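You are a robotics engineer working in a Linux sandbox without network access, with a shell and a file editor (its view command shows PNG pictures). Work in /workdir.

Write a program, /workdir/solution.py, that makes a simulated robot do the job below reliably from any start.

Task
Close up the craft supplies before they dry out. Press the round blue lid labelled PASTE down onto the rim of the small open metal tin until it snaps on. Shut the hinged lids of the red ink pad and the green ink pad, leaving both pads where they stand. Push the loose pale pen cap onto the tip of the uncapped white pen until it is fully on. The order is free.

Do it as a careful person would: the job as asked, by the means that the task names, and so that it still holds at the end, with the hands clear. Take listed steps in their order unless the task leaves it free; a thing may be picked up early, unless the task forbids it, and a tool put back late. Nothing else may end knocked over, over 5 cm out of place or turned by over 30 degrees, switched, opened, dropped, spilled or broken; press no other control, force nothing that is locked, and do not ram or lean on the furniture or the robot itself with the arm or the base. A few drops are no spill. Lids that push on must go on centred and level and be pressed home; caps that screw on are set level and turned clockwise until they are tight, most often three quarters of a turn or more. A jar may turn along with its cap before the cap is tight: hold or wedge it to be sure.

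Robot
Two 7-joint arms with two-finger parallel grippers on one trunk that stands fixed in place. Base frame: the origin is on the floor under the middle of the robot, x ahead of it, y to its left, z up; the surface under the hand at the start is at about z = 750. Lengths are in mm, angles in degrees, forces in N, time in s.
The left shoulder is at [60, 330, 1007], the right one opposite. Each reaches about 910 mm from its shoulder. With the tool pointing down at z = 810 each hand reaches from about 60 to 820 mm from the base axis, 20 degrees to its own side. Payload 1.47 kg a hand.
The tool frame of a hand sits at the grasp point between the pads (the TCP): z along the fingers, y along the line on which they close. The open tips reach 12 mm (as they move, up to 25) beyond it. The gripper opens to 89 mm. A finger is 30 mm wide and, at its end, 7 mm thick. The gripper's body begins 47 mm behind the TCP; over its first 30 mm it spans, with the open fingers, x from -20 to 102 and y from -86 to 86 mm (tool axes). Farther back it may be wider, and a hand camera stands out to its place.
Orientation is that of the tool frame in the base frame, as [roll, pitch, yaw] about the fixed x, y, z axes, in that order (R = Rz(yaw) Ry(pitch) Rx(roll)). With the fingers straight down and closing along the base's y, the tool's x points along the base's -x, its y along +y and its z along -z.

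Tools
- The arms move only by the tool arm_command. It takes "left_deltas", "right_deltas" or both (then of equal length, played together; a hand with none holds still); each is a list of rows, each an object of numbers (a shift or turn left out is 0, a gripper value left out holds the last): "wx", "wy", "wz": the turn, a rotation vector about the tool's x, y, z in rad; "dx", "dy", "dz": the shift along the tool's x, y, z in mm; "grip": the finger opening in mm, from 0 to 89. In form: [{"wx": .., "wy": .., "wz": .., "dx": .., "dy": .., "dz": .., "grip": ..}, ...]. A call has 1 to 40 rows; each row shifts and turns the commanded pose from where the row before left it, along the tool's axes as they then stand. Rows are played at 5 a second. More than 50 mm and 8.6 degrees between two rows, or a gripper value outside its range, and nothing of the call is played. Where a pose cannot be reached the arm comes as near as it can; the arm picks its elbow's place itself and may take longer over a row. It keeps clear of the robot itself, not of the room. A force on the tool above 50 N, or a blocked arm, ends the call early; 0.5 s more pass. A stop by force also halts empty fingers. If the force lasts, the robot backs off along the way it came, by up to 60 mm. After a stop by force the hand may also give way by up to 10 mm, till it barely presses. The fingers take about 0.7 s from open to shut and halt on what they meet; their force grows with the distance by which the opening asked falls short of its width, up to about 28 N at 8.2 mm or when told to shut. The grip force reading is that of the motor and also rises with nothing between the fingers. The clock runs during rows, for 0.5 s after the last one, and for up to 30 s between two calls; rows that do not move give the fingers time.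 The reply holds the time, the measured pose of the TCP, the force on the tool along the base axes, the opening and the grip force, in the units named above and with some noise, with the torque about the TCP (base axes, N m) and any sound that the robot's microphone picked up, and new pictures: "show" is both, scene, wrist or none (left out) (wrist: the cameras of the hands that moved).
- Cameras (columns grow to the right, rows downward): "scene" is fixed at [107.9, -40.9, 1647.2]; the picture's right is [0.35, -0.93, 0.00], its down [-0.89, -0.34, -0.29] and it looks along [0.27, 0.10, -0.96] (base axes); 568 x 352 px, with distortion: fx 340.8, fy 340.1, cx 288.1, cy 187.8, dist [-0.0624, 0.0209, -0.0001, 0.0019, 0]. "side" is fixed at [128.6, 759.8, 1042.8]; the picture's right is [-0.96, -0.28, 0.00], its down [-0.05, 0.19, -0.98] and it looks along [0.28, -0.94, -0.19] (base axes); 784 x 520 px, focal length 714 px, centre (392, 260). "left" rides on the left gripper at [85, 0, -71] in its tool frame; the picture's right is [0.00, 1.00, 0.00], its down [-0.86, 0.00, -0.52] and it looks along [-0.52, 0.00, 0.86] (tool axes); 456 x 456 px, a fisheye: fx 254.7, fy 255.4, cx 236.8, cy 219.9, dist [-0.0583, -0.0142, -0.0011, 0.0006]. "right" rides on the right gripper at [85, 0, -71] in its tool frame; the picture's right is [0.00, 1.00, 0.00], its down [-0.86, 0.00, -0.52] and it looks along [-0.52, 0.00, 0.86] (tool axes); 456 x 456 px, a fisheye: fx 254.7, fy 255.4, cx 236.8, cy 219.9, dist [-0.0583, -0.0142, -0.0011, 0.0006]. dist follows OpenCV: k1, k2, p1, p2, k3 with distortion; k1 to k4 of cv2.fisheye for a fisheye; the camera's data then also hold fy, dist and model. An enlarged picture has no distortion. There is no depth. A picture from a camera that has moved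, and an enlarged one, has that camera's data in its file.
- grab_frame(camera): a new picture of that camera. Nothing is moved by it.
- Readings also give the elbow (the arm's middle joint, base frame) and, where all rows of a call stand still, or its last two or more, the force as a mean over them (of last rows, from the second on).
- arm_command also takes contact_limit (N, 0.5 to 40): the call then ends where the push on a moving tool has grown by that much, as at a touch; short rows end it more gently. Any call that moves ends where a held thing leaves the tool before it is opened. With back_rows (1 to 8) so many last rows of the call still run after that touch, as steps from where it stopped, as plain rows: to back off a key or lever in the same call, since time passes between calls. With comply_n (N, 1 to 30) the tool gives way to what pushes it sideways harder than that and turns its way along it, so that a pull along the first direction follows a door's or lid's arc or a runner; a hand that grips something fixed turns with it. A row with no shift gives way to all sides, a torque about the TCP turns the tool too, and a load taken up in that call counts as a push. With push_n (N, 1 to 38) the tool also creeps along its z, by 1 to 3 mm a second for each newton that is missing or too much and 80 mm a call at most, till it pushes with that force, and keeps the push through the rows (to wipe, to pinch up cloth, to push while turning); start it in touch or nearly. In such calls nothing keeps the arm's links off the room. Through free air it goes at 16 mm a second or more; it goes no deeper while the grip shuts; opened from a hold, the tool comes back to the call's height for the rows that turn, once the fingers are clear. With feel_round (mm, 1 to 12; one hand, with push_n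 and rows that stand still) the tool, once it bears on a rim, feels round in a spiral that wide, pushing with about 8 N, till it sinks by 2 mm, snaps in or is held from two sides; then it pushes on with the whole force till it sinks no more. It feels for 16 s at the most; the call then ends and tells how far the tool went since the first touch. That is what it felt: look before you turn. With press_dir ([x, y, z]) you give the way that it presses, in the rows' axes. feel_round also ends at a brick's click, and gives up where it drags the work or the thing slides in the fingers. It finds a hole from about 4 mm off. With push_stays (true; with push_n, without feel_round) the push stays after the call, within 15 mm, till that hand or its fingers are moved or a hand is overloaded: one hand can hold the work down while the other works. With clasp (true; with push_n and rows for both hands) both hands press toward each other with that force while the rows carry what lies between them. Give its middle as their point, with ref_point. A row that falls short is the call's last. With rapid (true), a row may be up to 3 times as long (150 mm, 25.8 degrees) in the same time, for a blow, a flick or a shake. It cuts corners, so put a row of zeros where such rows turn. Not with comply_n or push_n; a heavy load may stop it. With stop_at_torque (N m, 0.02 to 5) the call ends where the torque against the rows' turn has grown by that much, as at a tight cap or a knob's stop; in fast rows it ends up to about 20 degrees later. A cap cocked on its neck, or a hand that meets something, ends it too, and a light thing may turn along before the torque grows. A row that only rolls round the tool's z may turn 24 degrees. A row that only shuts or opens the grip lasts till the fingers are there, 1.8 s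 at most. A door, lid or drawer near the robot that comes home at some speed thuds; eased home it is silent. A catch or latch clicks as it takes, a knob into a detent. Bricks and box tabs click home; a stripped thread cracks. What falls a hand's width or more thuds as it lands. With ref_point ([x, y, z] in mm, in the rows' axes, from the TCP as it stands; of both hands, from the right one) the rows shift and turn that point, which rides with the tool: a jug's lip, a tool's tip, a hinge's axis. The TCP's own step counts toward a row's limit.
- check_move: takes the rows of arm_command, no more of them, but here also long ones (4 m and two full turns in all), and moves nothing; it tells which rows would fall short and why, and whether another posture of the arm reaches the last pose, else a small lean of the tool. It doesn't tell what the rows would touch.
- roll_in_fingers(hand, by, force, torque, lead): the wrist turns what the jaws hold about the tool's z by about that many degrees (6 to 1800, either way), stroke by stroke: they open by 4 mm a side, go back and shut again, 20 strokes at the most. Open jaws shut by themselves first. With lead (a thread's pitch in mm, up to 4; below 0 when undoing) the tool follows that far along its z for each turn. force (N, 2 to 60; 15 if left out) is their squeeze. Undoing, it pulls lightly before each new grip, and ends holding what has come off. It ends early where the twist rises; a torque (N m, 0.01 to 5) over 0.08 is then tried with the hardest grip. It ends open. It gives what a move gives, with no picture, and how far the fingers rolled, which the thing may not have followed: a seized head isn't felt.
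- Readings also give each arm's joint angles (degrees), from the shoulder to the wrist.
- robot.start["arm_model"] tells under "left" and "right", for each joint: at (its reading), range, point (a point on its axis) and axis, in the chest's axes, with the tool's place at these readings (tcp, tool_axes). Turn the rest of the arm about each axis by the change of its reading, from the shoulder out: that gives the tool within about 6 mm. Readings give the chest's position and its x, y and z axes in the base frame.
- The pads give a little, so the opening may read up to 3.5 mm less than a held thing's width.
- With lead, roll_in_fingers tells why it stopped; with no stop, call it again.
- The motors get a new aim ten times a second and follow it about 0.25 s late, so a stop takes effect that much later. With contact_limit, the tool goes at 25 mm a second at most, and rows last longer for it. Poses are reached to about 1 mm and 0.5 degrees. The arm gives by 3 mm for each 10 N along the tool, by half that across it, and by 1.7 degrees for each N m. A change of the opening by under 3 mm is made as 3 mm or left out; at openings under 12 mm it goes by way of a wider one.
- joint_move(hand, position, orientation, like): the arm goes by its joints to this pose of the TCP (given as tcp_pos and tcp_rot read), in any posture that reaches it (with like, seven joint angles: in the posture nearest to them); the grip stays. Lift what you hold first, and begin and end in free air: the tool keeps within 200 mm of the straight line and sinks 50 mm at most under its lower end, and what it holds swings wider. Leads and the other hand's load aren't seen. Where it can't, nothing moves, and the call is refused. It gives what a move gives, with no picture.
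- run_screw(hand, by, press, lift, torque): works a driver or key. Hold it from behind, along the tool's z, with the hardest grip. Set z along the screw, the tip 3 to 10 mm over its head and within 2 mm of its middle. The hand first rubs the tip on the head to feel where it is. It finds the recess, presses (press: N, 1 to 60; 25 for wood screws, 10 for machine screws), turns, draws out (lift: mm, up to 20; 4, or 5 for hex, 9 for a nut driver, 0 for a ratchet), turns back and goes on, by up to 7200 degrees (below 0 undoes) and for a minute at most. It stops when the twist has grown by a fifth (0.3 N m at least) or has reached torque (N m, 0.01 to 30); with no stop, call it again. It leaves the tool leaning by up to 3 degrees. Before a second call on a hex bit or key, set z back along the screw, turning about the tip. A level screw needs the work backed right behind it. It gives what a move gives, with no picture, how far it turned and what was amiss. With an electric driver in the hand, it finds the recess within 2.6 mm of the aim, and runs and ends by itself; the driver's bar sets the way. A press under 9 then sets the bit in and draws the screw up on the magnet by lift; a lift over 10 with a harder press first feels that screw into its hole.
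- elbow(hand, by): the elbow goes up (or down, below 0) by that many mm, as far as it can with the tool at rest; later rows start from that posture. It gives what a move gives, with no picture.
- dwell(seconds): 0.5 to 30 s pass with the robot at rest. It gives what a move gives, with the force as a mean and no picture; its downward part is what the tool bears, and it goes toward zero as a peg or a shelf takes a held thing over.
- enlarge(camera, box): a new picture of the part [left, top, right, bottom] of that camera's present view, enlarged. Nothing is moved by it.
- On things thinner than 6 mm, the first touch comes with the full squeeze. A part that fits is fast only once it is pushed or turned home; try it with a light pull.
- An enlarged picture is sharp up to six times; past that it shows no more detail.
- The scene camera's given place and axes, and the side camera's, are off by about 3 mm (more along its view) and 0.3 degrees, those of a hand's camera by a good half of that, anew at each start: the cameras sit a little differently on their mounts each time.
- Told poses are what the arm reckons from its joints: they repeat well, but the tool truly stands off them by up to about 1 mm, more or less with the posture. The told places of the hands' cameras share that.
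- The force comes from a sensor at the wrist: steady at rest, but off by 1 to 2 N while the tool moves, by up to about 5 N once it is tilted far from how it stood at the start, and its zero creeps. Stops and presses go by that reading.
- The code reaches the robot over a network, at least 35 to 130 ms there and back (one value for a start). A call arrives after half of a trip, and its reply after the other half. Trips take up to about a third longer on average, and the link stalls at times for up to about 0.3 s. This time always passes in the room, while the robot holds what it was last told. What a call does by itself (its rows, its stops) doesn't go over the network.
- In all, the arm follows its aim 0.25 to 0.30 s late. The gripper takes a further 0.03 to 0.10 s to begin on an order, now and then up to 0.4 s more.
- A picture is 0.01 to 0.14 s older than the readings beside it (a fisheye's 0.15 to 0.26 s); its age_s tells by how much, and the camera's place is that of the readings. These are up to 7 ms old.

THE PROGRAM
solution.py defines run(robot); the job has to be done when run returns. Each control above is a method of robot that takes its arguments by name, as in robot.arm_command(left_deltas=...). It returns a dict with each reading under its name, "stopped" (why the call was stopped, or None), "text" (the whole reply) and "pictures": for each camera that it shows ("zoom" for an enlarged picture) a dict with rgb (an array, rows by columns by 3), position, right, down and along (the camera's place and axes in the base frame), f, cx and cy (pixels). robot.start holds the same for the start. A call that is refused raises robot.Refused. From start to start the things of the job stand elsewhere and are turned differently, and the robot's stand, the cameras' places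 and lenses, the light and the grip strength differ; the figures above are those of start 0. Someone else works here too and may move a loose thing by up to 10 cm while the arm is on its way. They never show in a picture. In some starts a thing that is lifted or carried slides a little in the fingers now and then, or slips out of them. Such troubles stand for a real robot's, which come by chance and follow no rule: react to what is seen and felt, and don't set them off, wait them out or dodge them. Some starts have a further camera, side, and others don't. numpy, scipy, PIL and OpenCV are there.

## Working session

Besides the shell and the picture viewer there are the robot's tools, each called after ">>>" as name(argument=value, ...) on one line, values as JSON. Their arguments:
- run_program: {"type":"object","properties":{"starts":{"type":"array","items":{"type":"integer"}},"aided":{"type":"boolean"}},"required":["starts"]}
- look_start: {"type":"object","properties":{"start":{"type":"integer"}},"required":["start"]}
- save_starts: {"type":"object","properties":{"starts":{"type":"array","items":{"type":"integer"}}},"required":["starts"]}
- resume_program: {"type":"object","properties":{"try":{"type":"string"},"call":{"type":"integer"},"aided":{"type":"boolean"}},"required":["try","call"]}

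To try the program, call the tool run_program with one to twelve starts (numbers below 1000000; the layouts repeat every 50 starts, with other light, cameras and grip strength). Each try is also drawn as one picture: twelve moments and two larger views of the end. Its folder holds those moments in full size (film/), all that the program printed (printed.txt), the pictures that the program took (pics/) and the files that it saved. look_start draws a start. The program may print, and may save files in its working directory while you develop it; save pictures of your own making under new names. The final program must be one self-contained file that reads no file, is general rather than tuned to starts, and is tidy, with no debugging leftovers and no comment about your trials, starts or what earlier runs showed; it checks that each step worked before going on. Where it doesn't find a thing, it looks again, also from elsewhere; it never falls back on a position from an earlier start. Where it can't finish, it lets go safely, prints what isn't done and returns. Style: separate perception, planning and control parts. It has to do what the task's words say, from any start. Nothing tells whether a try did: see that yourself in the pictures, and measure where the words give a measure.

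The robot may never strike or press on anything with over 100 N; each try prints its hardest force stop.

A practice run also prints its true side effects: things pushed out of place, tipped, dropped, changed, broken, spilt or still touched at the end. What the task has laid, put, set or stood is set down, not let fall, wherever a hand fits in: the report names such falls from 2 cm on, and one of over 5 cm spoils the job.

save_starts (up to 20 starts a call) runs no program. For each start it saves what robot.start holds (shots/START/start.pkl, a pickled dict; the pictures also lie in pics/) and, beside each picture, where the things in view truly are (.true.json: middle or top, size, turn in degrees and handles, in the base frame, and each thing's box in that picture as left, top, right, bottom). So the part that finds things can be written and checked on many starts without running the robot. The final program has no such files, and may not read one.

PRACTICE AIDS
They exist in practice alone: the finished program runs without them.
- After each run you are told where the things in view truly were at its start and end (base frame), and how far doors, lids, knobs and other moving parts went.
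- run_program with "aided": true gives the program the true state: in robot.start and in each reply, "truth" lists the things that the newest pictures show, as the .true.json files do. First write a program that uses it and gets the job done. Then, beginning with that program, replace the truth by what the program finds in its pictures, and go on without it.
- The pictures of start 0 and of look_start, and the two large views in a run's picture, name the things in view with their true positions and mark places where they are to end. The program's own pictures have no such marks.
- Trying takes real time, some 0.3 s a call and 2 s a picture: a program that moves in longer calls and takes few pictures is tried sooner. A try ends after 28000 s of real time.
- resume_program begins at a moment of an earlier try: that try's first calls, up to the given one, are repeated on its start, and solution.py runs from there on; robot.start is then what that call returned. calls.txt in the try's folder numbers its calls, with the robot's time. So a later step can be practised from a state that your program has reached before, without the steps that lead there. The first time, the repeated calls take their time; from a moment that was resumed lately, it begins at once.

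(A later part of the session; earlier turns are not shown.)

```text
truly, at the end (base frame, mm): paste tin middle [299.0, 20.0, 761.0], turned -6.0 degrees; lid of the red ink pad middle [479.0, 200.0, 789.0], turned to 95.0 degrees (shut 0.0, open 125.0); lid of the green ink pad middle [479.0, -240.0, 789.0], turned to 95.0 degrees (shut 0.0, open 125.0); white pen middle [446.0, 8.0, 754.0], turned -102.0 degrees; paste tin lid middle [470.0, -70.0, 754.0], turned -90.0 degrees; white pen cap middle [371.0, -145.0, 755.0], turned -180.0 degrees; buy gifts sticker middle [617.0, -212.0, 753.0], its own corners [[616.0, -200.0, 753.0], [605.0, -229.0, 753.0], [618.0, -225.0, 753.0], [630.0, -195.0, 753.0]], 100% lying open; bake cookies sticker middle [654.0, -188.0, 753.0], its own corners [[654.0, -174.0, 753.0], [640.0, -209.0, 753.0], [654.0, -203.0, 753.0], [668.0, -168.0, 753.0]], 100% lying open; green ink pad middle [440.0, -240.0, 756.0], turned -90.0 degrees; holly sticker middle [686.0, -200.0, 753.0], its own corners [[677.0, -193.0, 753.0], [681.0, -216.0, 753.0], [690.0, -214.0, 753.0], [696.0, -187.0, 753.0]], 100% lying open; sticker palette board middle [674.0, -221.0, 751.0], turned -117.0 degrees; robin sticker middle [665.0, -241.0, 753.0], its own corners [[653.0, -231.0, 753.0], [654.0, -258.0, 753.0], [675.0, -255.0, 753.0], [675.0, -227.0, 753.0]], 100% lying open; scrap of backing paper middle [585.0, -285.0, 751.0], its own corners [[565.0, -269.0, 752.0], [574.0, -308.0, 752.0], [605.0, -301.0, 751.0], [596.0, -262.0, 751.0]], 100% lying open; wrap presents sticker middle [725.0, -219.0, 753.0], its own corners [[715.0, -208.0, 753.0], [713.0, -229.0, 753.0], [734.0, -231.0, 753.0], [736.0, -210.0, 753.0]], 100% lying open; fir tree sticker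 middle [704.0, -260.0, 753.0], its own corners [[690.0, -247.0, 753.0], [689.0, -266.0, 753.0], [716.0, -273.0, 753.0], [716.0, -256.0, 753.0]], 100% lying open; pink flower sticker middle [649.0, 175.0, 771.0], its own corners [[641.0, 188.0, 771.0], [637.0, 168.0, 770.0], [657.0, 163.0, 771.0], [660.0, 183.0, 771.0]], 100% lying open
truly, parts that move: lid of the red ink pad turns from 0 (shut) to 125 (open) degrees: 95 at the start, 95 to 95 on the way, 95 at the end; lid of the green ink pad turns from 0 (shut) to 125 (open) degrees: 95 at the start, 95 to 95 on the way, 95 at the end; cover of the dark sticker book turns from 0 (shut) to 183 (open) degrees: -0 at the start, -0 to -0 on the way, -0 at the end

start 4: the program ran to its end; ended at 56 s after 41 calls; force stops 0; side effects: none; picture: runs/013_start4/film.png
truly, at the start (base frame, mm): paste tin middle [439.0, 79.0, 761.0], turned 78.0 degrees; lid of the red ink pad middle [479.0, 200.0, 789.0], turned to 95.0 degrees (shut 0.0, open 125.0); lid of the green ink pad middle [478.0, -240.0, 789.0], turned to 95.0 degrees (shut 0.0, open 125.0); white pen middle [446.0, 7.0, 754.0], turned -102.0 degrees; red ink pad middle [440.0, 200.0, 756.0], turned -90.0 degrees; green ink pad middle [440.0, -240.0, 756.0], turned -90.0 degrees; buy gifts sticker middle [617.0, -213.0, 753.0], its own corners [[616.0, -200.0, 753.0], [605.0, -229.0, 753.0], [618.0, -225.0, 753.0], [630.0, -196.0, 753.0]], 100% lying open; scrap of backing paper middle [585.0, -285.0, 751.0], its own corners [[565.0, -269.0, 752.0], [573.0, -308.0, 752.0], [605.0, -301.0, 751.0], [596.0, -262.0, 751.0]], 100% lying open; paste tin lid middle [470.0, -70.0, 754.0], turned -90.0 degrees; white pen cap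 middle [371.0, -145.0, 755.0], turned -180.0 degrees; bake cookies sticker middle [654.0, -189.0, 753.0], its own corners [[654.0, -174.0, 753.0], [640.0, -209.0, 753.0], [654.0, -203.0, 753.0], [668.0, -168.0, 753.0]], 100% lying open; scrap of backing paper middle [610.0, -330.0, 751.0], its own corners [[594.0, -305.0, 752.0], [581.0, -323.0, 752.0], [626.0, -355.0, 753.0], [639.0, -337.0, 753.0]], 100% lying open; robin sticker middle [665.0, -241.0, 753.0], its own corners [[653.0, -231.0, 753.0], [654.0, -258.0, 753.0], [674.0, -255.0, 753.0], [675.0, -227.0, 753.0]], 100% lying open; sticker palette board middle [674.0, -221.0, 751.0], turned -117.0 degrees; leaf sticker middle [630.0, 201.0, 771.0], its own corners [[623.0, 214.0, 771.0], [623.0, 197.0, 770.0], [637.0, 187.0, 771.0], [636.0, 204.0, 771.0]], 100% lying open; holly sticker middle [686.0, -200.0, 753.0], its own corners [[677.0, -193.0, 753.0], [681.0, -217.0, 753.0], [690.0, -215.0, 753.0], [696.0, -187.0, 753.0]], 100% lying open
truly, at the end (base frame, mm): paste tin middle [439.0, 79.0, 761.0], turned 78.0 degrees; lid of the red ink pad middle [479.0, 200.0, 789.0], turned to 95.0 degrees (shut 0.0, open 125.0); lid of the green ink pad middle [478.0, -240.0, 789.0], turned to 95.0 degrees (shut 0.0, open 125.0); white pen middle [446.0, 7.0, 754.0], turned -102.0 degrees; paste tin lid middle [470.0, -70.0, 754.0], turned -90.0 degrees; white pen cap middle [371.0, -145.0, 755.0], turned -180.0 degrees; buy gifts sticker middle [617.0, -213.0, 753.0], its own corners [[616.0, -200.0, 753.0], [605.0, -229.0, 753.0], [618.0, -225.0, 753.0], [630.0, -196.0, 753.0]], 100% lying open; bake cookies sticker middle [654.0, -189.0, 753.0], its own corners [[654.0, -174.0, 753.0], [640.0, -209.0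, 753.0], [654.0, -203.0, 753.0], [668.0, -168.0, 753.0]], 100% lying open; green ink pad middle [440.0, -240.0, 756.0], turned -90.0 degrees; holly sticker middle [686.0, -200.0, 753.0], its own corners [[677.0, -193.0, 753.0], [681.0, -217.0, 753.0], [690.0, -215.0, 753.0], [696.0, -187.0, 753.0]], 100% lying open; sticker palette board middle [674.0, -221.0, 751.0], turned -117.0 degrees; robin sticker middle [665.0, -241.0, 753.0], its own corners [[653.0, -231.0, 753.0], [654.0, -258.0, 753.0], [674.0, -255.0, 753.0], [675.0, -227.0, 753.0]], 100% lying open; scrap of backing paper middle [585.0, -285.0, 751.0], its own corners [[565.0, -269.0, 752.0], [573.0, -308.0, 752.0], [605.0, -301.0, 751.0], [596.0, -262.0, 751.0]], 100% lying open; wrap presents sticker middle [725.0, -220.0, 753.0], its own corners [[715.0, -208.0, 753.0], [713.0, -229.0, 753.0], [734.0, -231.0, 753.0], [736.0, -210.0, 753.0]], 100% lying open; pink flower sticker middle [649.0, 175.0, 771.0], its own corners [[641.0, 188.0, 771.0], [637.0, 168.0, 770.0], [657.0, 163.0, 771.0], [660.0, 183.0, 771.0]], 100% lying open; fir tree sticker middle [703.0, -261.0, 753.0], its own corners [[690.0, -247.0, 753.0], [689.0, -266.0, 753.0], [716.0, -273.0, 753.0], [716.0, -256.0, 753.0]], 100% lying open
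truly, parts that move: lid of the red ink pad turns from 0 (shut) to 125 (open) degrees: 95 at the start, 95 to 95 on the way, 95 at the end; lid of the green ink pad turns from 0 (shut) to 125 (open) degrees: 95 at the start, 95 to 95 on the way, 95 at the end; cover of the dark sticker book turns from 0 (shut) to 183 (open) degrees: -0 at the start, -0 to -0 on the way, -0 at the end

start 5: the program ran to its end; ended at 47 s after 41 calls; force stops 0; side effects: none; picture: runs/013_start5/film.png
truly, at the start (base frame, mm): paste tin middle [252.0, 144.0, 761.0], turned -153.0 degrees; lid of the red ink pad middle [429.0, 200.0, 789.0], turned to 95.0 degrees (shut 0.0, open 125.0); lid of the green ink pad middle [428.0, -240.0, 789.0], turned to 95.0 degrees (shut 0.0, open 125.0); white pen middle [396.0, 8.0, 754.0], turned -102.0 degrees; amber flower sticker middle [608.0, 217.0, 771.0], its own corners [[598.0, 229.0, 771.0], [596.0, 208.0, 771.0], [622.0, 211.0, 772.0], [619.0, 226.0, 772.0]], 100% lying open; leaf sticker middle [638.0, 190.0, 772.0], its own corners [[632.0, 199.0, 772.0], [631.0, 176.0, 771.0], [643.0, 182.0, 772.0], [644.0, 203.0, 772.0]], 100% lying open; mint flower sticker middle [664.0, 212.0, 772.0], its own corners [[658.0, 224.0, 772.0], [656.0, 201.0, 772.0], [674.0, 203.0, 772.0], [673.0, 221.0, 773.0]], 100% lying open; olive sprig sticker middle [613.0, 259.0, 772.0], its own corners [[605.0, 273.0, 772.0], [603.0, 244.0, 772.0], [620.0, 248.0, 772.0], [624.0, 273.0, 772.0]], 100% lying open; leaf sticker middle [658.0, 256.0, 773.0], its own corners [[646.0, 265.0, 773.0], [649.0, 253.0, 773.0], [670.0, 246.0, 773.0], [668.0, 260.0, 773.0]], 100% lying open; pink flower sticker middle [599.0, 175.0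, 771.0], its own corners [[591.0, 188.0, 771.0], [587.0, 168.0, 770.0], [607.0, 163.0, 771.0], [610.0, 183.0, 771.0]], 100% lying open; leaf sticker middle [580.0, 201.0, 771.0], its own corners [[573.0, 214.0, 771.0], [573.0, 197.0, 770.0], [587.0, 187.0, 771.0], [586.0, 204.0, 771.0]], 100% lying open; orange flower sticker middle [577.0, 244.0, 771.0], its own corners [[564.0, 252.0, 771.0], [562.0, 239.0, 771.0], [588.0, 235.0, 771.0], [586.0, 254.0, 771.0]], 100% lying open; amber flower sticker middle [640.0, 286.0, 773.0], its own corners [[630.0, 296.0, 773.0], [630.0, 276.0, 772.0], [650.0, 276.0, 773.0], [655.0, 290.0, 773.0]], 100% lying open; flower sticker book middle [634.0, 234.0, 761.0], turned -59.0 degrees; leafy blossom sticker middle [698.0, 233.0, 773.0], its own corners [[686.0, 247.0, 773.0], [687.0, 210.0, 773.0], [706.0, 214.0, 773.0], [708.0, 256.0, 772.0]], 100% lying open; orange flower sticker middle [685.0, 271.0, 772.0], its own corners [[676.0, 281.0, 773.0], [675.0, 260.0, 773.0], [689.0, 257.0, 773.0], [694.0, 280.0, 772.0]], 100% lying open
truly, at the end (base frame, mm): paste tin middle [252.0, 144.0, 761.0], turned -153.0 degrees; lid of the red ink pad middle [429.0, 200.0, 789.0], turned to 95.0 degrees (shut 0.0, open 125.0); lid of the green ink pad middle [428.0, -240.0, 789.0], turned to 95.0 degrees (shut 0.0, open 125.0); white pen middle [396.0, 8.0, 754.0], turned -102.0 degrees; paste tin lid middle [420.0, -70.0, 754.0], turned -90.0 degrees; white pen cap middle [321.0, -145.0, 755.0], turned -180.0 degrees; buy gifts sticker middle [567.0, -213.0, 753.0], its own corners [[566.0, -200.0, 753.0], [555.0, -229.0, 753.0], [568.0, -225.0, 753.0], [580.0, -196.0, 753.0]], 100% lying open; bake cookies sticker middle [604.0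, -189.0, 753.0], its own corners [[604.0, -174.0, 753.0], [590.0, -209.0, 753.0], [604.0, -203.0, 753.0], [618.0, -168.0, 753.0]], 100% lying open; green ink pad middle [390.0, -240.0, 756.0], turned -90.0 degrees; holly sticker middle [636.0, -200.0, 753.0], its own corners [[627.0, -193.0, 753.0], [631.0, -216.0, 753.0], [640.0, -215.0, 753.0], [646.0, -187.0, 753.0]], 100% lying open; sticker palette board middle [624.0, -221.0, 751.0], turned -117.0 degrees; robin sticker middle [615.0, -241.0, 753.0], its own corners [[603.0, -231.0, 753.0], [604.0, -258.0, 753.0], [624.0, -255.0, 753.0], [625.0, -227.0, 753.0]], 100% lying open; scrap of backing paper middle [535.0, -285.0, 751.0], its own corners [[515.0, -269.0, 752.0], [523.0, -308.0, 752.0], [555.0, -301.0, 751.0], [546.0, -262.0, 751.0]], 100% lying open; wrap presents sticker middle [675.0, -220.0, 753.0], its own corners [[665.0, -208.0, 753.0], [663.0, -229.0, 753.0], [684.0, -231.0, 753.0], [686.0, -210.0, 753.0]], 100% lying open; pink flower sticker middle [599.0, 175.0, 771.0], its own corners [[591.0, 188.0, 771.0], [587.0, 168.0, 770.0], [607.0, 163.0, 771.0], [610.0, 183.0, 771.0]], 100% lying open; fir tree sticker middle [653.0, -261.0, 753.0], its own corners [[640.0, -247.0, 753.0], [639.0, -266.0, 753.0], [666.0, -273.0, 753.0], [666.0, -256.0, 753.0]], 100% lying open
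truly, parts that move: lid of the red ink pad turns from 0 (shut) to 125 (open) degrees: 95 at the start, 95 to 95 on the way, 95 at the end; lid of the green ink pad turns from 0 (shut) to 125 (open) degrees: 95 at the start, 95 to 95 on the way, 95 at the end; cover of the dark sticker book turns from 0 (shut) to 183 (open) degrees: -0 at the start, -0 to -0 on the way, -0 at the end

start 6: the program ran to its end; ended at 51 s after 41 calls; force stops 0; side effects: none; picture: runs/013_start6/film.png
truly, at the start (base frame, mm): paste tin middle [679.0, -83.0, 761.0], turned 141.0 degrees; lid of the red ink pad middle [479.0, 150.0, 789.0], turned to 95.0 degrees (shut 0.0, open 125.0); lid of the green ink pad middle [478.0, -290.0, 789.0], turned to 95.0 degrees (shut 0.0, open 125.0); white pen middle [446.0, -43.0, 754.0], turned -102.0 degrees; green ink pad middle [440.0, -290.0, 756.0], turned -90.0 degrees; scrap of backing paper middle [585.0, -335.0, 751.0], its own corners [[565.0, -319.0, 752.0], [573.0, -358.0, 752.0], [605.0, -351.0, 751.0], [596.0, -312.0, 751.0]], 100% lying open; buy gifts sticker middle [617.0, -263.0, 753.0], its own corners [[616.0, -250.0, 753.0], [605.0, -279.0, 753.0], [618.0, -275.0, 753.0], [630.0, -246.0, 753.0]], 100% lying open; white pen cap middle [371.0, -195.0, 755.0], turned -180.0 degrees; paste tin lid middle [470.0, -120.0, 754.0], turned -90.0 degrees; scrap of backing paper middle [610.0, -380.0, 751.0], its own corners [[594.0, -355.0, 752.0], [581.0, -373.0, 752.0], [626.0, -405.0, 753.0], [638.0, -387.0, 753.0]], 100% lying open; bake cookies sticker middle [654.0, -239.0, 753.0], its own corners [[654.0, -224.0, 753.0], [640.0, -259.0, 753.0], [654.0, -253.0, 753.0], [668.0, -218.0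, 753.0]], 100% lying open; robin sticker middle [665.0, -291.0, 753.0], its own corners [[653.0, -281.0, 753.0], [654.0, -308.0, 753.0], [674.0, -305.0, 753.0], [675.0, -277.0, 753.0]], 100% lying open; sticker palette board middle [674.0, -271.0, 751.0], turned -117.0 degrees; holly sticker middle [686.0, -250.0, 753.0], its own corners [[677.0, -243.0, 753.0], [681.0, -267.0, 753.0], [690.0, -265.0, 753.0], [696.0, -237.0, 753.0]], 100% lying open; red ink pad middle [440.0, 150.0, 756.0], turned -90.0 degrees; fir tree sticker middle [703.0, -311.0, 753.0], its own corners [[690.0, -297.0, 753.0], [689.0, -316.0, 753.0], [716.0, -323.0, 753.0], [716.0, -306.0, 753.0]], 100% lying open
truly, at the end (base frame, mm): paste tin middle [679.0, -83.0, 761.0], turned 141.0 degrees; lid of the red ink pad middle [479.0, 150.0, 789.0], turned to 95.0 degrees (shut 0.0, open 125.0); lid of the green ink pad middle [478.0, -290.0, 789.0], turned to 95.0 degrees (shut 0.0, open 125.0); white pen middle [446.0, -43.0, 754.0], turned -102.0 degrees; paste tin lid middle [470.0, -120.0, 754.0], turned -90.0 degrees; white pen cap middle [371.0, -195.0, 755.0], turned -180.0 degrees; buy gifts sticker middle [617.0, -263.0, 753.0], its own corners [[616.0, -250.0, 753.0], [605.0, -279.0, 753.0], [618.0, -275.0, 753.0], [630.0, -246.0, 753.0]], 100% lying open; bake cookies sticker middle [654.0, -239.0, 753.0], its own corners [[654.0, -224.0, 753.0], [640.0, -259.0, 753.0], [654.0, -253.0, 753.0], [668.0, -218.0, 753.0]], 100% lying open; green ink pad middle [440.0, -290.0, 756.0], turned -90.0 degrees; holly sticker middle [686.0, -250.0, 753.0], its own corners [[677.0, -243.0, 753.0], [681.0, -267.0, 753.0], [690.0, -265.0, 753.0], [696.0, -237.0, 753.0]], 100% lying open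; sticker palette board middle [674.0, -271.0, 751.0], turned -117.0 degrees; robin sticker middle [665.0, -291.0, 753.0], its own corners [[653.0, -281.0, 753.0], [654.0, -308.0, 753.0], [674.0, -305.0, 753.0], [675.0, -277.0, 753.0]], 100% lying open; scrap of backing paper middle [585.0, -335.0, 751.0], its own corners [[565.0, -319.0, 752.0], [573.0, -358.0, 752.0], [605.0, -351.0, 751.0], [596.0, -312.0, 751.0]], 100% lying open; wrap presents sticker middle [725.0, -270.0, 753.0], its own corners [[715.0, -258.0, 753.0], [713.0, -279.0, 753.0], [734.0, -281.0, 753.0], [736.0, -260.0, 753.0]], 100% lying open; pink flower sticker middle [649.0, 125.0, 771.0], its own corners [[641.0, 138.0, 771.0], [637.0, 118.0, 770.0], [657.0, 113.0, 771.0], [660.0, 133.0, 771.0]], 100% lying open; fir tree sticker middle [703.0, -311.0, 753.0], its own corners [[690.0, -297.0, 753.0], [689.0, -316.0, 753.0], [716.0, -323.0, 753.0], [716.0, -306.0, 753.0]], 100% lying open
truly, parts that move: lid of the red ink pad turns from 0 (shut) to 125 (open) degrees: 95 at the start, 95 to 95 on the way, 95 at the end; lid of the green ink pad turns from 0 (shut) to 125 (open) degrees: 95 at the start, 95 to 95 on the way, 95 at the end; cover of the dark sticker book turns from 0 (shut) to 183 (open) degrees: -0 at the start, -0 to -0 on the way, -0 at the end; sprung leg of the tweezers turns from 0 (shut) to 4 (open) degrees: -0 at the start, -0 to -0 on the way, -0 at the end

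start 9: the program ran to its end; ended at 48 s after 41 calls; force stops 0; side effects: none; picture: runs/013_start9/film.png
truly, at the start (base frame, mm): paste tin middle [545.0, 152.0, 761.0], turned 1.0 degrees; lid of the red ink pad middle [529.0, 250.0, 789.0], turned to 95.0 degrees (shut 0.0, open 125.0); lid of the green ink pad middle [528.0, -190.0, 789.0], turned to 95.0 degrees (shut 0.0, open 125.0); white pen middle [496.0, 57.0, 754.0], turned -102.0 degrees; green ink pad middle [490.0, -190.0, 756.0], turned -90.0 degrees; scrap of backing paper middle [635.0, -235.0, 751.0], its own corners [[615.0, -219.0, 752.0], [623.0, -258.0, 752.0], [655.0, -251.0, 751.0], [646.0, -212.0, 751.0]], 100% lying open; buy gifts sticker middle [667.0, -163.0, 753.0], its own corners [[666.0, -150.0, 753.0], [655.0, -180.0, 753.0], [668.0, -175.0, 753.0], [680.0, -146.0, 753.0]], 100% lying open; red ink pad middle [490.0, 250.0, 756.0], turned -90.0 degrees; bake cookies sticker middle [704.0, -139.0, 753.0], its own corners [[704.0, -124.0, 753.0], [690.0, -159.0, 753.0], [704.0, -153.0, 753.0], [718.0, -118.0, 753.0]], 100% lying open; scrap of backing paper middle [660.0, -280.0, 751.0], its own corners [[644.0, -255.0, 752.0], [631.0, -273.0, 752.0], [676.0, -305.0, 753.0], [689.0, -287.0, 753.0]], 100% lying open; robin sticker middle [715.0, -191.0, 753.0], its own corners [[703.0, -181.0, 753.0], [704.0, -208.0, 753.0], [724.0, -205.0, 753.0], [725.0, -178.0, 753.0]], 100% lying open; sticker palette board middle [724.0, -171.0, 751.0], turned -117.0 degrees; holly sticker middle [736.0, -150.0, 753.0], its own corners [[727.0, -143.0, 753.0], [731.0, -167.0, 753.0], [740.0, -165.0, 753.0], [746.0, -137.0, 753.0]], 100% lying open; paste tin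 lid middle [520.0, -20.0, 754.0], turned -90.0 degrees; white pen cap middle [421.0, -95.0, 755.0], turned -180.0 degrees; fir tree sticker middle [753.0, -211.0, 753.0], its own corners [[740.0, -197.0, 753.0], [739.0, -216.0, 753.0], [766.0, -223.0, 753.0], [766.0, -206.0, 753.0]], 100% lying open
truly, at the end (base frame, mm): paste tin middle [545.0, 152.0, 761.0], turned 1.0 degrees; lid of the red ink pad middle [529.0, 250.0, 789.0], turned to 95.0 degrees (shut 0.0, open 125.0); lid of the green ink pad middle [528.0, -190.0, 789.0], turned to 95.0 degrees (shut 0.0, open 125.0); white pen middle [496.0, 57.0, 754.0], turned -102.0 degrees; paste tin lid middle [520.0, -20.0, 754.0], turned -90.0 degrees; white pen cap middle [421.0, -95.0, 755.0], turned -180.0 degrees; buy gifts sticker middle [667.0, -163.0, 753.0], its own corners [[666.0, -150.0, 753.0], [655.0, -180.0, 753.0], [668.0, -175.0, 753.0], [680.0, -146.0, 753.0]], 100% lying open; bake cookies sticker middle [704.0, -139.0, 753.0], its own corners [[704.0, -124.0, 753.0], [690.0, -159.0, 753.0], [704.0, -153.0, 753.0], [718.0, -118.0, 753.0]], 100% lying open; green ink pad middle [490.0, -190.0, 756.0], turned -90.0 degrees; holly sticker middle [736.0, -150.0, 753.0], its own corners [[727.0, -143.0, 753.0], [731.0, -167.0, 753.0], [740.0, -165.0, 753.0], [746.0, -137.0, 753.0]], 100% lying open; sticker palette board middle [724.0, -171.0, 751.0], turned -117.0 degrees; robin sticker middle [715.0, -191.0, 753.0], its own corners [[703.0, -181.0, 753.0], [704.0, -208.0, 753.0], [724.0, -205.0, 753.0], [725.0, -178.0, 753.0]], 100% lying open; scrap of backing paper middle [635.0, -235.0, 751.0], its own corners [[615.0, -219.0, 752.0], [623.0, -258.0, 752.0], [655.0, -251.0, 751.0], [646.0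, -212.0, 751.0]], 100% lying open; wrap presents sticker middle [775.0, -170.0, 753.0], its own corners [[765.0, -158.0, 753.0], [763.0, -179.0, 753.0], [784.0, -181.0, 753.0], [786.0, -160.0, 753.0]], 100% lying open; pink flower sticker middle [699.0, 225.0, 771.0], its own corners [[691.0, 238.0, 771.0], [687.0, 218.0, 770.0], [707.0, 213.0, 771.0], [710.0, 233.0, 771.0]], 100% lying open; fir tree sticker middle [753.0, -211.0, 753.0], its own corners [[740.0, -197.0, 753.0], [739.0, -216.0, 753.0], [766.0, -223.0, 753.0], [766.0, -206.0, 753.0]], 100% lying open
truly, parts that move: lid of the red ink pad turns from 0 (shut) to 125 (open) degrees: 95 at the start, 95 to 95 on the way, 95 at the end; lid of the green ink pad turns from 0 (shut) to 125 (open) degrees: 95 at the start, 95 to 95 on the way, 95 at the end

start 13: the program ran to its end; ended at 54 s after 41 calls; force stops 0; side effects: none; picture: runs/013_start13/film.png
truly, at the start (base frame, mm): paste tin middle [269.0, 2.0, 761.0], turned 146.0 degrees; lid of the red ink pad middle [429.0, 150.0, 789.0], turned to 95.0 degrees (shut 0.0, open 125.0); lid of the green ink pad middle [428.0, -290.0, 789.0], turned to 95.0 degrees (shut 0.0, open 125.0); white pen middle [396.0, -42.0, 754.0], turned -102.0 degrees; leaf sticker middle [580.0, 151.0, 771.0], its own corners [[573.0, 164.0, 771.0], [573.0, 147.0, 770.0], [587.0, 137.0, 771.0], [586.0, 154.0, 771.0]], 100% lying open; pink flower sticker middle [599.0, 125.0, 771.0], its own corners [[591.0, 138.0, 771.0], [587.0, 118.0, 770.0], [607.0, 113.0, 771.0], [610.0, 133.0, 771.0]], 100% lying open; orange flower sticker middle [577.0, 194.0, 771.0], its own corners [[564.0, 202.0, 771.0], [562.0, 189.0, 771.0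], [588.0, 185.0, 771.0], [586.0, 204.0, 771.0]], 100% lying open; amber flower sticker middle [608.0, 167.0, 771.0], its own corners [[598.0, 179.0, 771.0], [596.0, 158.0, 771.0], [622.0, 161.0, 772.0], [619.0, 176.0, 772.0]], 100% lying open; red ink pad middle [390.0, 150.0, 756.0], turned -90.0 degrees; leaf sticker middle [638.0, 140.0, 772.0], its own corners [[632.0, 149.0, 772.0], [631.0, 126.0, 771.0], [643.0, 132.0, 772.0], [644.0, 153.0, 772.0]], 100% lying open; olive sprig sticker middle [613.0, 209.0, 772.0], its own corners [[605.0, 223.0, 772.0], [603.0, 194.0, 772.0], [620.0, 198.0, 772.0], [624.0, 223.0, 772.0]], 100% lying open; flower sticker book middle [634.0, 184.0, 761.0], turned -59.0 degrees; green elastic of the sticker book middle [641.0, 102.0, 755.0], its own corners [[615.0, 92.0, 751.0], [619.0, 80.0, 751.0], [634.0, 88.0, 752.0], [678.0, 133.0, 759.0]], 61% lying open; mint flower sticker middle [664.0, 162.0, 772.0], its own corners [[658.0, 174.0, 772.0], [656.0, 151.0, 772.0], [674.0, 153.0, 772.0], [673.0, 171.0, 773.0]], 100% lying open; leaf sticker middle [658.0, 206.0, 773.0], its own corners [[646.0, 215.0, 773.0], [649.0, 203.0, 773.0], [670.0, 196.0, 773.0], [668.0, 210.0, 773.0]], 100% lying open; amber flower sticker middle [640.0, 236.0, 773.0], its own corners [[630.0, 246.0, 773.0], [630.0, 226.0, 772.0], [650.0, 226.0, 773.0], [655.0, 240.0, 773.0]], 100% lying open
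truly, at the end (base frame, mm): paste tin middle [269.0, 2.0, 761.0], turned 146.0 degrees; lid of the red ink pad middle [429.0, 150.0, 789.0], turned to 95.0 degrees (shut 0.0, open 125.0); lid of the green ink pad middle [428.0, -290.0, 789.0], turned to 95.0 degrees (shut 0.0, open 125.0); white pen middle [396.0, -42.0, 754.0], turned -102.0 degrees; paste tin lid middle [420.0, -120.0, 754.0], turned -90.0 degrees; white pen cap middle [321.0, -195.0, 755.0], turned -180.0 degrees; buy gifts sticker middle [567.0, -263.0, 753.0], its own corners [[566.0, -250.0, 753.0], [555.0, -279.0, 753.0], [568.0, -275.0, 753.0], [580.0, -246.0, 753.0]], 100% lying open; bake cookies sticker middle [604.0, -239.0, 753.0], its own corners [[604.0, -224.0, 753.0], [590.0, -259.0, 753.0], [604.0, -253.0, 753.0], [618.0, -218.0, 753.0]], 100% lying open; green ink pad middle [390.0, -290.0, 756.0], turned -90.0 degrees; holly sticker middle [636.0, -250.0, 753.0], its own corners [[627.0, -243.0, 753.0], [631.0, -266.0, 753.0], [640.0, -265.0, 753.0], [646.0, -237.0, 753.0]], 100% lying open; sticker palette board middle [624.0, -271.0, 751.0], turned -117.0 degrees; robin sticker middle [615.0, -291.0, 753.0], its own corners [[603.0, -281.0, 753.0], [604.0, -308.0, 753.0], [624.0, -305.0, 753.0], [625.0, -277.0, 753.0]], 100% lying open; scrap of backing paper middle [535.0, -335.0, 751.0], its own corners [[515.0, -319.0, 752.0], [523.0, -358.0, 752.0], [555.0, -351.0, 751.0], [546.0, -312.0, 751.0]], 100% lying open; wrap presents sticker middle [675.0, -270.0, 753.0], its own corners [[665.0, -258.0, 753.0], [663.0, -279.0, 753.0], [684.0, -281.0, 753.0], [686.0, -260.0, 753.0]], 100% lying open; fir tree sticker middle [653.0, -311.0, 753.0], its own corners [[640.0, -297.0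, 753.0], [639.0, -316.0, 753.0], [666.0, -323.0, 753.0], [666.0, -306.0, 753.0]], 100% lying open; pink flower sticker middle [599.0, 125.0, 771.0], its own corners [[591.0, 138.0, 771.0], [587.0, 118.0, 770.0], [607.0, 113.0, 771.0], [610.0, 133.0, 771.0]], 100% lying open
truly, parts that move: lid of the red ink pad turns from 0 (shut) to 125 (open) degrees: 95 at the start, 95 to 95 on the way, 95 at the end; lid of the green ink pad turns from 0 (shut) to 125 (open) degrees: 95 at the start, 95 to 95 on the way, 95 at the end; cover of the dark sticker book turns from 0 (shut) to 183 (open) degrees: -0 at the start, -0 to -0 on the way, -0 at the end

start 18: the program ran to its end; ended at 56 s after 41 calls; force stops 0; side effects: none; picture: runs/013_start18/film.png
truly, at the start (base frame, mm): paste tin middle [452.0, 239.0, 761.0], turned -91.0 degrees; lid of the red ink pad middle [479.0, 150.0, 789.0], turned to 95.0 degrees (shut 0.0, open 125.0); lid of the green ink pad middle [478.0, -290.0, 789.0], turned to 95.0 degrees (shut 0.0, open 125.0); white pen middle [446.0, -43.0, 754.0], turned -102.0 degrees; red ink pad middle [440.0, 150.0, 756.0], turned -90.0 degrees; white pen cap middle [371.0, -195.0, 755.0], turned -180.0 degrees; green ink pad middle [440.0, -290.0, 756.0], turned -90.0 degrees; leaf sticker middle [630.0, 151.0, 771.0], its own corners [[623.0, 164.0, 771.0], [623.0, 147.0, 770.0], [637.0, 137.0, 771.0], [636.0, 154.0, 771.0]], 100% lying open; orange flower sticker middle [627.0, 194.0, 771.0], its own corners [[614.0, 202.0, 771.0], [612.0, 189.0, 771.0], [638.0, 185.0, 771.0], [636.0, 204.0, 771.0]], 100% lying open; pink flower sticker middle [649.0, 125.0, 771.0], its own corners [[641.0, 138.0,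 771.0], [637.0, 118.0, 770.0], [657.0, 113.0, 771.0], [660.0, 133.0, 771.0]], 100% lying open; paste tin lid middle [470.0, -120.0, 754.0], turned -90.0 degrees; amber flower sticker middle [658.0, 167.0, 771.0], its own corners [[648.0, 179.0, 771.0], [646.0, 158.0, 771.0], [672.0, 161.0, 772.0], [669.0, 176.0, 772.0]], 100% lying open; olive sprig sticker middle [663.0, 209.0, 772.0], its own corners [[655.0, 223.0, 772.0], [653.0, 194.0, 772.0], [670.0, 198.0, 772.0], [674.0, 223.0, 772.0]], 100% lying open; leaf sticker middle [688.0, 140.0, 772.0], its own corners [[682.0, 149.0, 772.0], [681.0, 126.0, 771.0], [693.0, 132.0, 772.0], [694.0, 153.0, 772.0]], 100% lying open; flower sticker book middle [684.0, 184.0, 761.0], turned -59.0 degrees; green elastic of the sticker book middle [691.0, 102.0, 755.0], its own corners [[665.0, 92.0, 751.0], [669.0, 80.0, 751.0], [684.0, 88.0, 752.0], [728.0, 133.0, 759.0]], 61% lying open
truly, at the end (base frame, mm): paste tin middle [452.0, 239.0, 761.0], turned -91.0 degrees; lid of the red ink pad middle [479.0, 150.0, 789.0], turned to 95.0 degrees (shut 0.0, open 125.0); lid of the green ink pad middle [478.0, -290.0, 789.0], turned to 95.0 degrees (shut 0.0, open 125.0); white pen middle [446.0, -43.0, 754.0], turned -102.0 degrees; paste tin lid middle [470.0, -120.0, 754.0], turned -90.0 degrees; white pen cap middle [371.0, -195.0, 755.0], turned -180.0 degrees; buy gifts sticker middle [617.0, -263.0, 753.0], its own corners [[616.0, -250.0, 753.0], [605.0, -279.0, 753.0], [618.0, -275.0, 753.0], [630.0, -246.0, 753.0]], 100% lying open; bake cookies sticker middle [654.0, -239.0, 753.0], its own corners [[654.0, -224.0, 753.0], [640.0, -259.0, 753.0], [654.0, -253.0, 753.0], [668.0, -218.0, 753.0]], 100% lying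 open; green ink pad middle [440.0, -290.0, 756.0], turned -90.0 degrees; holly sticker middle [686.0, -250.0, 753.0], its own corners [[677.0, -243.0, 753.0], [681.0, -267.0, 753.0], [690.0, -265.0, 753.0], [696.0, -237.0, 753.0]], 100% lying open; sticker palette board middle [674.0, -271.0, 751.0], turned -117.0 degrees; robin sticker middle [665.0, -291.0, 753.0], its own corners [[653.0, -281.0, 753.0], [654.0, -308.0, 753.0], [674.0, -305.0, 753.0], [675.0, -277.0, 753.0]], 100% lying open; scrap of backing paper middle [585.0, -335.0, 751.0], its own corners [[565.0, -319.0, 752.0], [573.0, -358.0, 752.0], [605.0, -351.0, 751.0], [596.0, -312.0, 751.0]], 100% lying open; wrap presents sticker middle [725.0, -270.0, 753.0], its own corners [[715.0, -258.0, 753.0], [713.0, -279.0, 753.0], [734.0, -281.0, 753.0], [736.0, -260.0, 753.0]], 100% lying open; pink flower sticker middle [649.0, 125.0, 771.0], its own corners [[641.0, 138.0, 771.0], [637.0, 118.0, 770.0], [657.0, 113.0, 771.0], [660.0, 133.0, 771.0]], 100% lying open; fir tree sticker middle [703.0, -311.0, 753.0], its own corners [[690.0, -297.0, 753.0], [689.0, -316.0, 753.0], [716.0, -323.0, 753.0], [716.0, -306.0, 753.0]], 100% lying open
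truly, parts that move: lid of the red ink pad turns from 0 (shut) to 125 (open) degrees: 95 at the start, 95 to 95 on the way, 95 at the end; lid of the green ink pad turns from 0 (shut) to 125 (open) degrees: 95 at the start, 95 to 95 on the way, 95 at the end; cover of the dark sticker book turns from 0 (shut) to 183 (open) degrees: -0 at the start, -0 to -0 on the way, -0 at the end

start 25: the program crashed; ended at 43 s after 34 calls; force stops 0; side effects: none; picture: runs/013_start25/film.png
truly, at the start (base frame, mm): paste tin middle [710.0, 57.0, 761.0], turned -178.0 degrees; lid of the red ink pad middle [529.0, 200.0, 789.0], turned to 95.0 degrees (shut 0.0, open 125.0); lid of the green ink pad middle [528.0, -240.0, 789.0], turned to 95.0 degrees (shut 0.0, open 125.0); white pen middle [496.0, 7.0, 754.0], turned -102.0 degrees; red ink pad middle [490.0, 200.0, 756.0], turned -90.0 degrees; green ink pad middle [490.0, -240.0, 756.0], turned -90.0 degrees; white pen cap middle [421.0, -145.0, 755.0], turned -180.0 degrees; paste tin lid middle [520.0, -70.0, 754.0], turned -90.0 degrees; leaf sticker middle [680.0, 201.0, 771.0], its own corners [[673.0, 214.0, 771.0], [673.0, 197.0, 770.0], [687.0, 187.0, 771.0], [686.0, 204.0, 771.0]], 100% lying open; orange flower sticker middle [677.0, 244.0, 771.0], its own corners [[664.0, 252.0, 771.0], [662.0, 239.0, 771.0], [688.0, 235.0, 771.0], [686.0, 254.0, 771.0]], 100% lying open; pink flower sticker middle [699.0, 175.0, 771.0], its own corners [[691.0, 188.0, 771.0], [687.0, 168.0, 770.0], [707.0, 163.0, 771.0], [710.0, 183.0, 771.0]], 100% lying open; amber flower sticker middle [708.0, 217.0, 771.0], its own corners [[698.0, 229.0, 771.0], [696.0, 208.0, 771.0], [722.0, 211.0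, 772.0], [719.0, 226.0, 772.0]], 100% lying open; scrap of backing paper middle [635.0, -285.0, 751.0], its own corners [[615.0, -269.0, 752.0], [623.0, -308.0, 752.0], [655.0, -301.0, 751.0], [646.0, -262.0, 751.0]], 100% lying open; olive sprig sticker middle [713.0, 259.0, 772.0], its own corners [[705.0, 273.0, 772.0], [703.0, 244.0, 772.0], [720.0, 248.0, 772.0], [724.0, 273.0, 772.0]], 100% lying open; leaf sticker middle [738.0, 190.0, 772.0], its own corners [[732.0, 199.0, 772.0], [731.0, 176.0, 771.0], [743.0, 182.0, 772.0], [744.0, 203.0, 772.0]], 100% lying open; green elastic of the sticker book middle [741.0, 152.0, 755.0], its own corners [[715.0, 142.0, 751.0], [719.0, 130.0, 751.0], [734.0, 138.0, 752.0], [778.0, 183.0, 759.0]], 61% lying open
truly, at the end (base frame, mm): paste tin middle [710.0, 57.0, 761.0], turned -178.0 degrees; lid of the red ink pad middle [529.0, 200.0, 789.0], turned to 95.0 degrees (shut 0.0, open 125.0); lid of the green ink pad middle [528.0, -240.0, 789.0], turned to 95.0 degrees (shut 0.0, open 125.0); white pen middle [496.0, 7.0, 754.0], turned -102.0 degrees; red ink pad middle [490.0, 200.0, 756.0], turned -90.0 degrees; leaf sticker middle [680.0, 201.0, 771.0], its own corners [[673.0, 214.0, 771.0], [673.0, 197.0, 770.0], [687.0, 187.0, 771.0], [686.0, 204.0, 771.0]], 100% lying open; orange flower sticker middle [677.0, 244.0, 771.0], its own corners [[664.0, 252.0, 771.0], [662.0, 239.0, 771.0], [688.0, 235.0, 771.0], [686.0, 254.0, 771.0]], 100% lying open; pink flower sticker middle [699.0, 175.0, 771.0], its own corners [[691.0, 188.0, 771.0], [687.0, 168.0, 770.0], [707.0, 163.0, 771.0], [710.0, 183.0, 771.0]], 100% lying open; amber flower sticker middle [708.0, 217.0, 771.0], its own corners [[698.0, 229.0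, 771.0], [696.0, 208.0, 771.0], [722.0, 211.0, 772.0], [719.0, 226.0, 772.0]], 100% lying open; green ink pad middle [490.0, -240.0, 756.0], turned -90.0 degrees; olive sprig sticker middle [713.0, 259.0, 772.0], its own corners [[705.0, 273.0, 772.0], [703.0, 244.0, 772.0], [720.0, 248.0, 772.0], [724.0, 273.0, 772.0]], 100% lying open; leaf sticker middle [738.0, 190.0, 772.0], its own corners [[732.0, 199.0, 772.0], [731.0, 176.0, 771.0], [743.0, 182.0, 772.0], [744.0, 203.0, 772.0]], 100% lying open; white pen cap middle [421.0, -145.0, 755.0], turned -180.0 degrees; flower sticker book middle [734.0, 234.0, 761.0], turned -59.0 degrees; amber flower sticker middle [740.0, 286.0, 773.0], its own corners [[730.0, 296.0, 773.0], [730.0, 276.0, 772.0], [750.0, 276.0, 773.0], [755.0, 290.0, 773.0]], 100% lying open; green elastic of the sticker book middle [741.0, 152.0, 755.0], its own corners [[715.0, 142.0, 751.0], [719.0, 130.0, 751.0], [734.0, 138.0, 752.0], [778.0, 183.0, 759.0]], 61% lying open
truly, parts that move: lid of the red ink pad turns from 0 (shut) to 125 (open) degrees: 95 at the start, 95 to 95 on the way, 95 at the end; lid of the green ink pad turns from 0 (shut) to 125 (open) degrees: 95 at the start, 95 to 95 on the way, 95 at the end; cover of the dark sticker book turns from 0 (shut) to 183 (open) degrees: -0 at the start, -0 to -0 on the way, -0 at the end
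Traceback (most recent call last):
  File "solution.py", line 141, in run
    if tin[1]>=0: look('left','tin',np.array(tin+[772])+J(),195,55,lean=15)
                  ~~~~^^^^^^^^^^^^^^^^^^^^^^^^^^^^^^^^^^^^^^^^^^^^^^^^^^^^^
  File "solution.py", line 125, in look
    goto(h,cam-R@[85,0,-71],R)
    ~~~~^^^^^^^^^^^^^^^^^^^^^^
  File "solution.py", line 116, in goto
    b.note(robot.joint_move(hand=h,position=list(map(float,p)),orientation=Rot.from_matrix(R).as_euler('xyz',degrees=True).tolist(),like=q.tolist()))
                                                                                                                                         ^^^^^^^^
AttributeError: 'NoneType' object has no attribute 'tolist'

start 27: the program ran to its end; ended at 56 s after 41 calls; force stops 0; side effects: none; picture: runs/013_start27/film.png
truly, at the start (base frame, mm): paste tin middle [541.0, -33.0, 761.0], turned -134.0 degrees; lid of the red ink pad middle [429.0, 200.0, 789.0], turned to 95.0 degrees (shut 0.0, open 125.0); lid of the green ink pad middle [428.0, -240.0, 789.0], turned to 95.0 degrees (shut 0.0, open 125.0); white pen middle [396.0, 8.0, 754.0], turned -102.0 degrees; scrap of backing paper middle [535.0, -285.0, 751.0], its own corners [[515.0, -269.0, 752.0], [523.0, -308.0, 752.0], [555.0, -301.0, 751.0], [546.0, -262.0, 751.0]], 100% lying open; buy gifts sticker middle [567.0, -213.0, 753.0], its own corners [[566.0, -200.0, 753.0], [555.0, -229.0, 753.0], [568.0, -225.0, 753.0], [580.0, -196.0, 753.0]], 100% lying open; robin sticker middle [615.0, -241.0, 753.0], its own corners [[603.0, -231.0, 753.0], [604.0, -258.0, 753.0], [624.0, -255.0, 753.0], [625.0, -227.0, 753.0]], 100% lying open; scrap of backing paper middle [560.0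, -330.0, 751.0], its own corners [[544.0, -305.0, 752.0], [531.0, -323.0, 752.0], [576.0, -355.0, 753.0], [589.0, -337.0, 753.0]], 100% lying open; bake cookies sticker middle [604.0, -189.0, 753.0], its own corners [[604.0, -174.0, 753.0], [590.0, -209.0, 753.0], [604.0, -203.0, 753.0], [618.0, -168.0, 753.0]], 100% lying open; sticker palette board middle [624.0, -221.0, 751.0], turned -117.0 degrees; red ink pad middle [390.0, 200.0, 756.0], turned -90.0 degrees; holly sticker middle [636.0, -200.0, 753.0], its own corners [[627.0, -193.0, 753.0], [631.0, -216.0, 753.0], [640.0, -215.0, 753.0], [646.0, -187.0, 753.0]], 100% lying open; fir tree sticker middle [653.0, -261.0, 753.0], its own corners [[640.0, -247.0, 753.0], [639.0, -266.0, 753.0], [666.0, -273.0, 753.0], [666.0, -256.0, 753.0]], 100% lying open; leaf sticker middle [580.0, 201.0, 771.0], its own corners [[573.0, 214.0, 771.0], [573.0, 197.0, 770.0], [587.0, 187.0, 771.0], [586.0, 204.0, 771.0]], 100% lying open; green ink pad middle [390.0, -240.0, 756.0], turned -90.0 degrees; pink flower sticker middle [599.0, 175.0, 771.0], its own corners [[591.0, 188.0, 771.0], [587.0, 168.0, 770.0], [607.0, 163.0, 771.0], [610.0, 183.0, 771.0]], 100% lying open
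truly, at the end (base frame, mm): paste tin middle [541.0, -33.0, 761.0], turned -134.0 degrees; lid of the red ink pad middle [429.0, 200.0, 789.0], turned to 95.0 degrees (shut 0.0, open 125.0); lid of the green ink pad middle [428.0, -240.0, 789.0], turned to 95.0 degrees (shut 0.0, open 125.0); white pen middle [396.0, 8.0, 754.0], turned -102.0 degrees; paste tin lid middle [420.0, -70.0, 754.0], turned -90.0 degrees; white pen cap middle [321.0, -145.0, 755.0], turned -180.0 degrees; buy gifts sticker middle [567.0, -213.0, 753.0], its own corners [[566.0, -200.0, 753.0], [555.0, -229.0, 753.0], [568.0, -225.0, 753.0], [580.0, -196.0, 753.0]], 100% lying open; bake cookies sticker middle [604.0, -189.0, 753.0], its own corners [[604.0, -174.0, 753.0], [590.0, -209.0, 753.0], [604.0, -203.0, 753.0], [618.0, -168.0, 753.0]], 100% lying open; green ink pad middle [390.0, -240.0, 756.0], turned -90.0 degrees; holly sticker middle [636.0, -200.0, 753.0], its own corners [[627.0, -193.0, 753.0], [631.0, -216.0, 753.0], [640.0, -215.0, 753.0], [646.0, -187.0, 753.0]], 100% lying open; sticker palette board middle [624.0, -221.0, 751.0], turned -117.0 degrees; robin sticker middle [615.0, -241.0, 753.0], its own corners [[603.0, -231.0, 753.0], [604.0, -258.0, 753.0], [624.0, -255.0, 753.0], [625.0, -227.0, 753.0]], 100% lying open; scrap of backing paper middle [535.0, -285.0, 751.0], its own corners [[515.0, -269.0, 752.0], [523.0, -308.0, 752.0], [555.0, -301.0, 751.0], [546.0, -262.0, 751.0]], 100% lying open; wrap presents sticker middle [675.0, -220.0, 753.0], its own corners [[665.0, -208.0, 753.0], [663.0, -229.0, 753.0], [684.0, -231.0, 753.0], [686.0, -210.0, 753.0]], 100% lying open; fir tree sticker middle [653.0, -261.0, 753.0], its own corners [[640.0, -247.0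, 753.0], [639.0, -266.0, 753.0], [666.0, -273.0, 753.0], [666.0, -256.0, 753.0]], 100% lying open; scrap of backing paper middle [560.0, -330.0, 751.0], its own corners [[544.0, -305.0, 752.0], [531.0, -323.0, 752.0], [576.0, -355.0, 753.0], [589.0, -337.0, 753.0]], 100% lying open
truly, parts that move: lid of the red ink pad turns from 0 (shut) to 125 (open) degrees: 95 at the start, 95 to 95 on the way, 95 at the end; lid of the green ink pad turns from 0 (shut) to 125 (open) degrees: 95 at the start, 95 to 95 on the way, 95 at the end; cover of the dark sticker book turns from 0 (shut) to 183 (open) degrees: -0 at the start, -0 to -0 on the way, -0 at the end

start 29: the program ran to its end; ended at 50 s after 41 calls; force stops 0; side effects: none; picture: runs/013_start29/film.png
truly, at the start (base frame, mm): paste tin middle [472.0, 53.0, 761.0], turned -12.0 degrees; lid of the red ink pad middle [479.0, 150.0, 789.0], turned to 95.0 degrees (shut 0.0, open 125.0); lid of the green ink pad middle [478.0, -290.0, 789.0], turned to 95.0 degrees (shut 0.0, open 125.0); white pen middle [446.0, -43.0, 754.0], turned -102.0 degrees; red ink pad middle [440.0, 150.0, 756.0], turned -90.0 degrees; leaf sticker middle [630.0, 151.0, 771.0], its own corners [[623.0, 164.0, 771.0], [623.0, 147.0, 770.0], [637.0, 137.0, 771.0], [636.0, 154.0, 771.0]], 100% lying open; pink flower sticker middle [649.0, 125.0, 771.0], its own corners [[641.0, 138.0, 771.0], [637.0, 118.0, 770.0], [657.0, 113.0, 771.0], [660.0, 133.0, 771.0]], 100% lying open; orange flower sticker middle [627.0, 194.0, 771.0], its own corners [[614.0, 202.0, 771.0], [612.0, 189.0, 771.0], [638.0, 185.0, 771.0], [636.0, 204.0, 771.0]], 100% lying open; paste tin lid middle [470.0, -120.0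, 754.0], turned -90.0 degrees; white pen cap middle [371.0, -195.0, 755.0], turned -180.0 degrees; amber flower sticker middle [658.0, 167.0, 771.0], its own corners [[648.0, 179.0, 771.0], [646.0, 158.0, 771.0], [672.0, 161.0, 772.0], [669.0, 176.0, 772.0]], 100% lying open; green ink pad middle [440.0, -290.0, 756.0], turned -90.0 degrees; leaf sticker middle [688.0, 140.0, 772.0], its own corners [[682.0, 149.0, 772.0], [681.0, 126.0, 771.0], [693.0, 132.0, 772.0], [694.0, 153.0, 772.0]], 100% lying open; olive sprig sticker middle [663.0, 209.0, 772.0], its own corners [[655.0, 223.0, 772.0], [653.0, 194.0, 772.0], [670.0, 198.0, 772.0], [674.0, 223.0, 772.0]], 100% lying open; green elastic of the sticker book middle [691.0, 102.0, 755.0], its own corners [[665.0, 92.0, 751.0], [669.0, 80.0, 751.0], [684.0, 88.0, 752.0], [728.0, 133.0, 759.0]], 61% lying open; flower sticker book middle [684.0, 184.0, 761.0], turned -59.0 degrees
truly, at the end (base frame, mm): paste tin middle [472.0, 53.0, 761.0], turned -12.0 degrees; lid of the red ink pad middle [479.0, 150.0, 789.0], turned to 95.0 degrees (shut 0.0, open 125.0); lid of the green ink pad middle [478.0, -290.0, 789.0], turned to 95.0 degrees (shut 0.0, open 125.0); white pen middle [446.0, -43.0, 754.0], turned -102.0 degrees; paste tin lid middle [470.0, -120.0, 754.0], turned -90.0 degrees; white pen cap middle [371.0, -195.0, 755.0], turned -180.0 degrees; buy gifts sticker middle [617.0, -263.0, 753.0], its own corners [[616.0, -250.0, 753.0], [605.0, -279.0, 753.0], [618.0, -275.0, 753.0], [630.0, -246.0, 753.0]], 100% lying open; bake cookies sticker middle [654.0, -239.0, 753.0], its own corners [[654.0, -224.0, 753.0], [640.0, -259.0, 753.0], [654.0, -253.0, 753.0], [668.0, -218.0, 753.0]], 100% lying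 open; green ink pad middle [440.0, -290.0, 756.0], turned -90.0 degrees; holly sticker middle [686.0, -250.0, 753.0], its own corners [[677.0, -243.0, 753.0], [681.0, -267.0, 753.0], [690.0, -265.0, 753.0], [696.0, -237.0, 753.0]], 100% lying open; sticker palette board middle [674.0, -271.0, 751.0], turned -117.0 degrees; robin sticker middle [665.0, -291.0, 753.0], its own corners [[653.0, -281.0, 753.0], [654.0, -308.0, 753.0], [674.0, -305.0, 753.0], [675.0, -277.0, 753.0]], 100% lying open; scrap of backing paper middle [585.0, -335.0, 751.0], its own corners [[565.0, -319.0, 752.0], [573.0, -358.0, 752.0], [605.0, -351.0, 751.0], [596.0, -312.0, 751.0]], 100% lying open; wrap presents sticker middle [725.0, -270.0, 753.0], its own corners [[715.0, -258.0, 753.0], [713.0, -279.0, 753.0], [734.0, -281.0, 753.0], [736.0, -260.0, 753.0]], 100% lying open; fir tree sticker middle [703.0, -311.0, 753.0], its own corners [[690.0, -297.0, 753.0], [689.0, -316.0, 753.0], [716.0, -323.0, 753.0], [716.0, -306.0, 753.0]], 100% lying open; pink flower sticker middle [649.0, 125.0, 771.0], its own corners [[641.0, 138.0, 771.0], [637.0, 118.0, 770.0], [657.0, 113.0, 771.0], [660.0, 133.0, 771.0]], 100% lying open
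truly, parts that move: lid of the red ink pad turns from 0 (shut) to 125 (open) degrees: 95 at the start, 95 to 95 on the way, 95 at the end; lid of the green ink pad turns from 0 (shut) to 125 (open) degrees: 95 at the start, 95 to 95 on the way, 95 at the end; cover of the dark sticker book turns from 0 (shut) to 183 (open) degrees: -0 at the start, -0 to -0 on the way, -0 at the end
```

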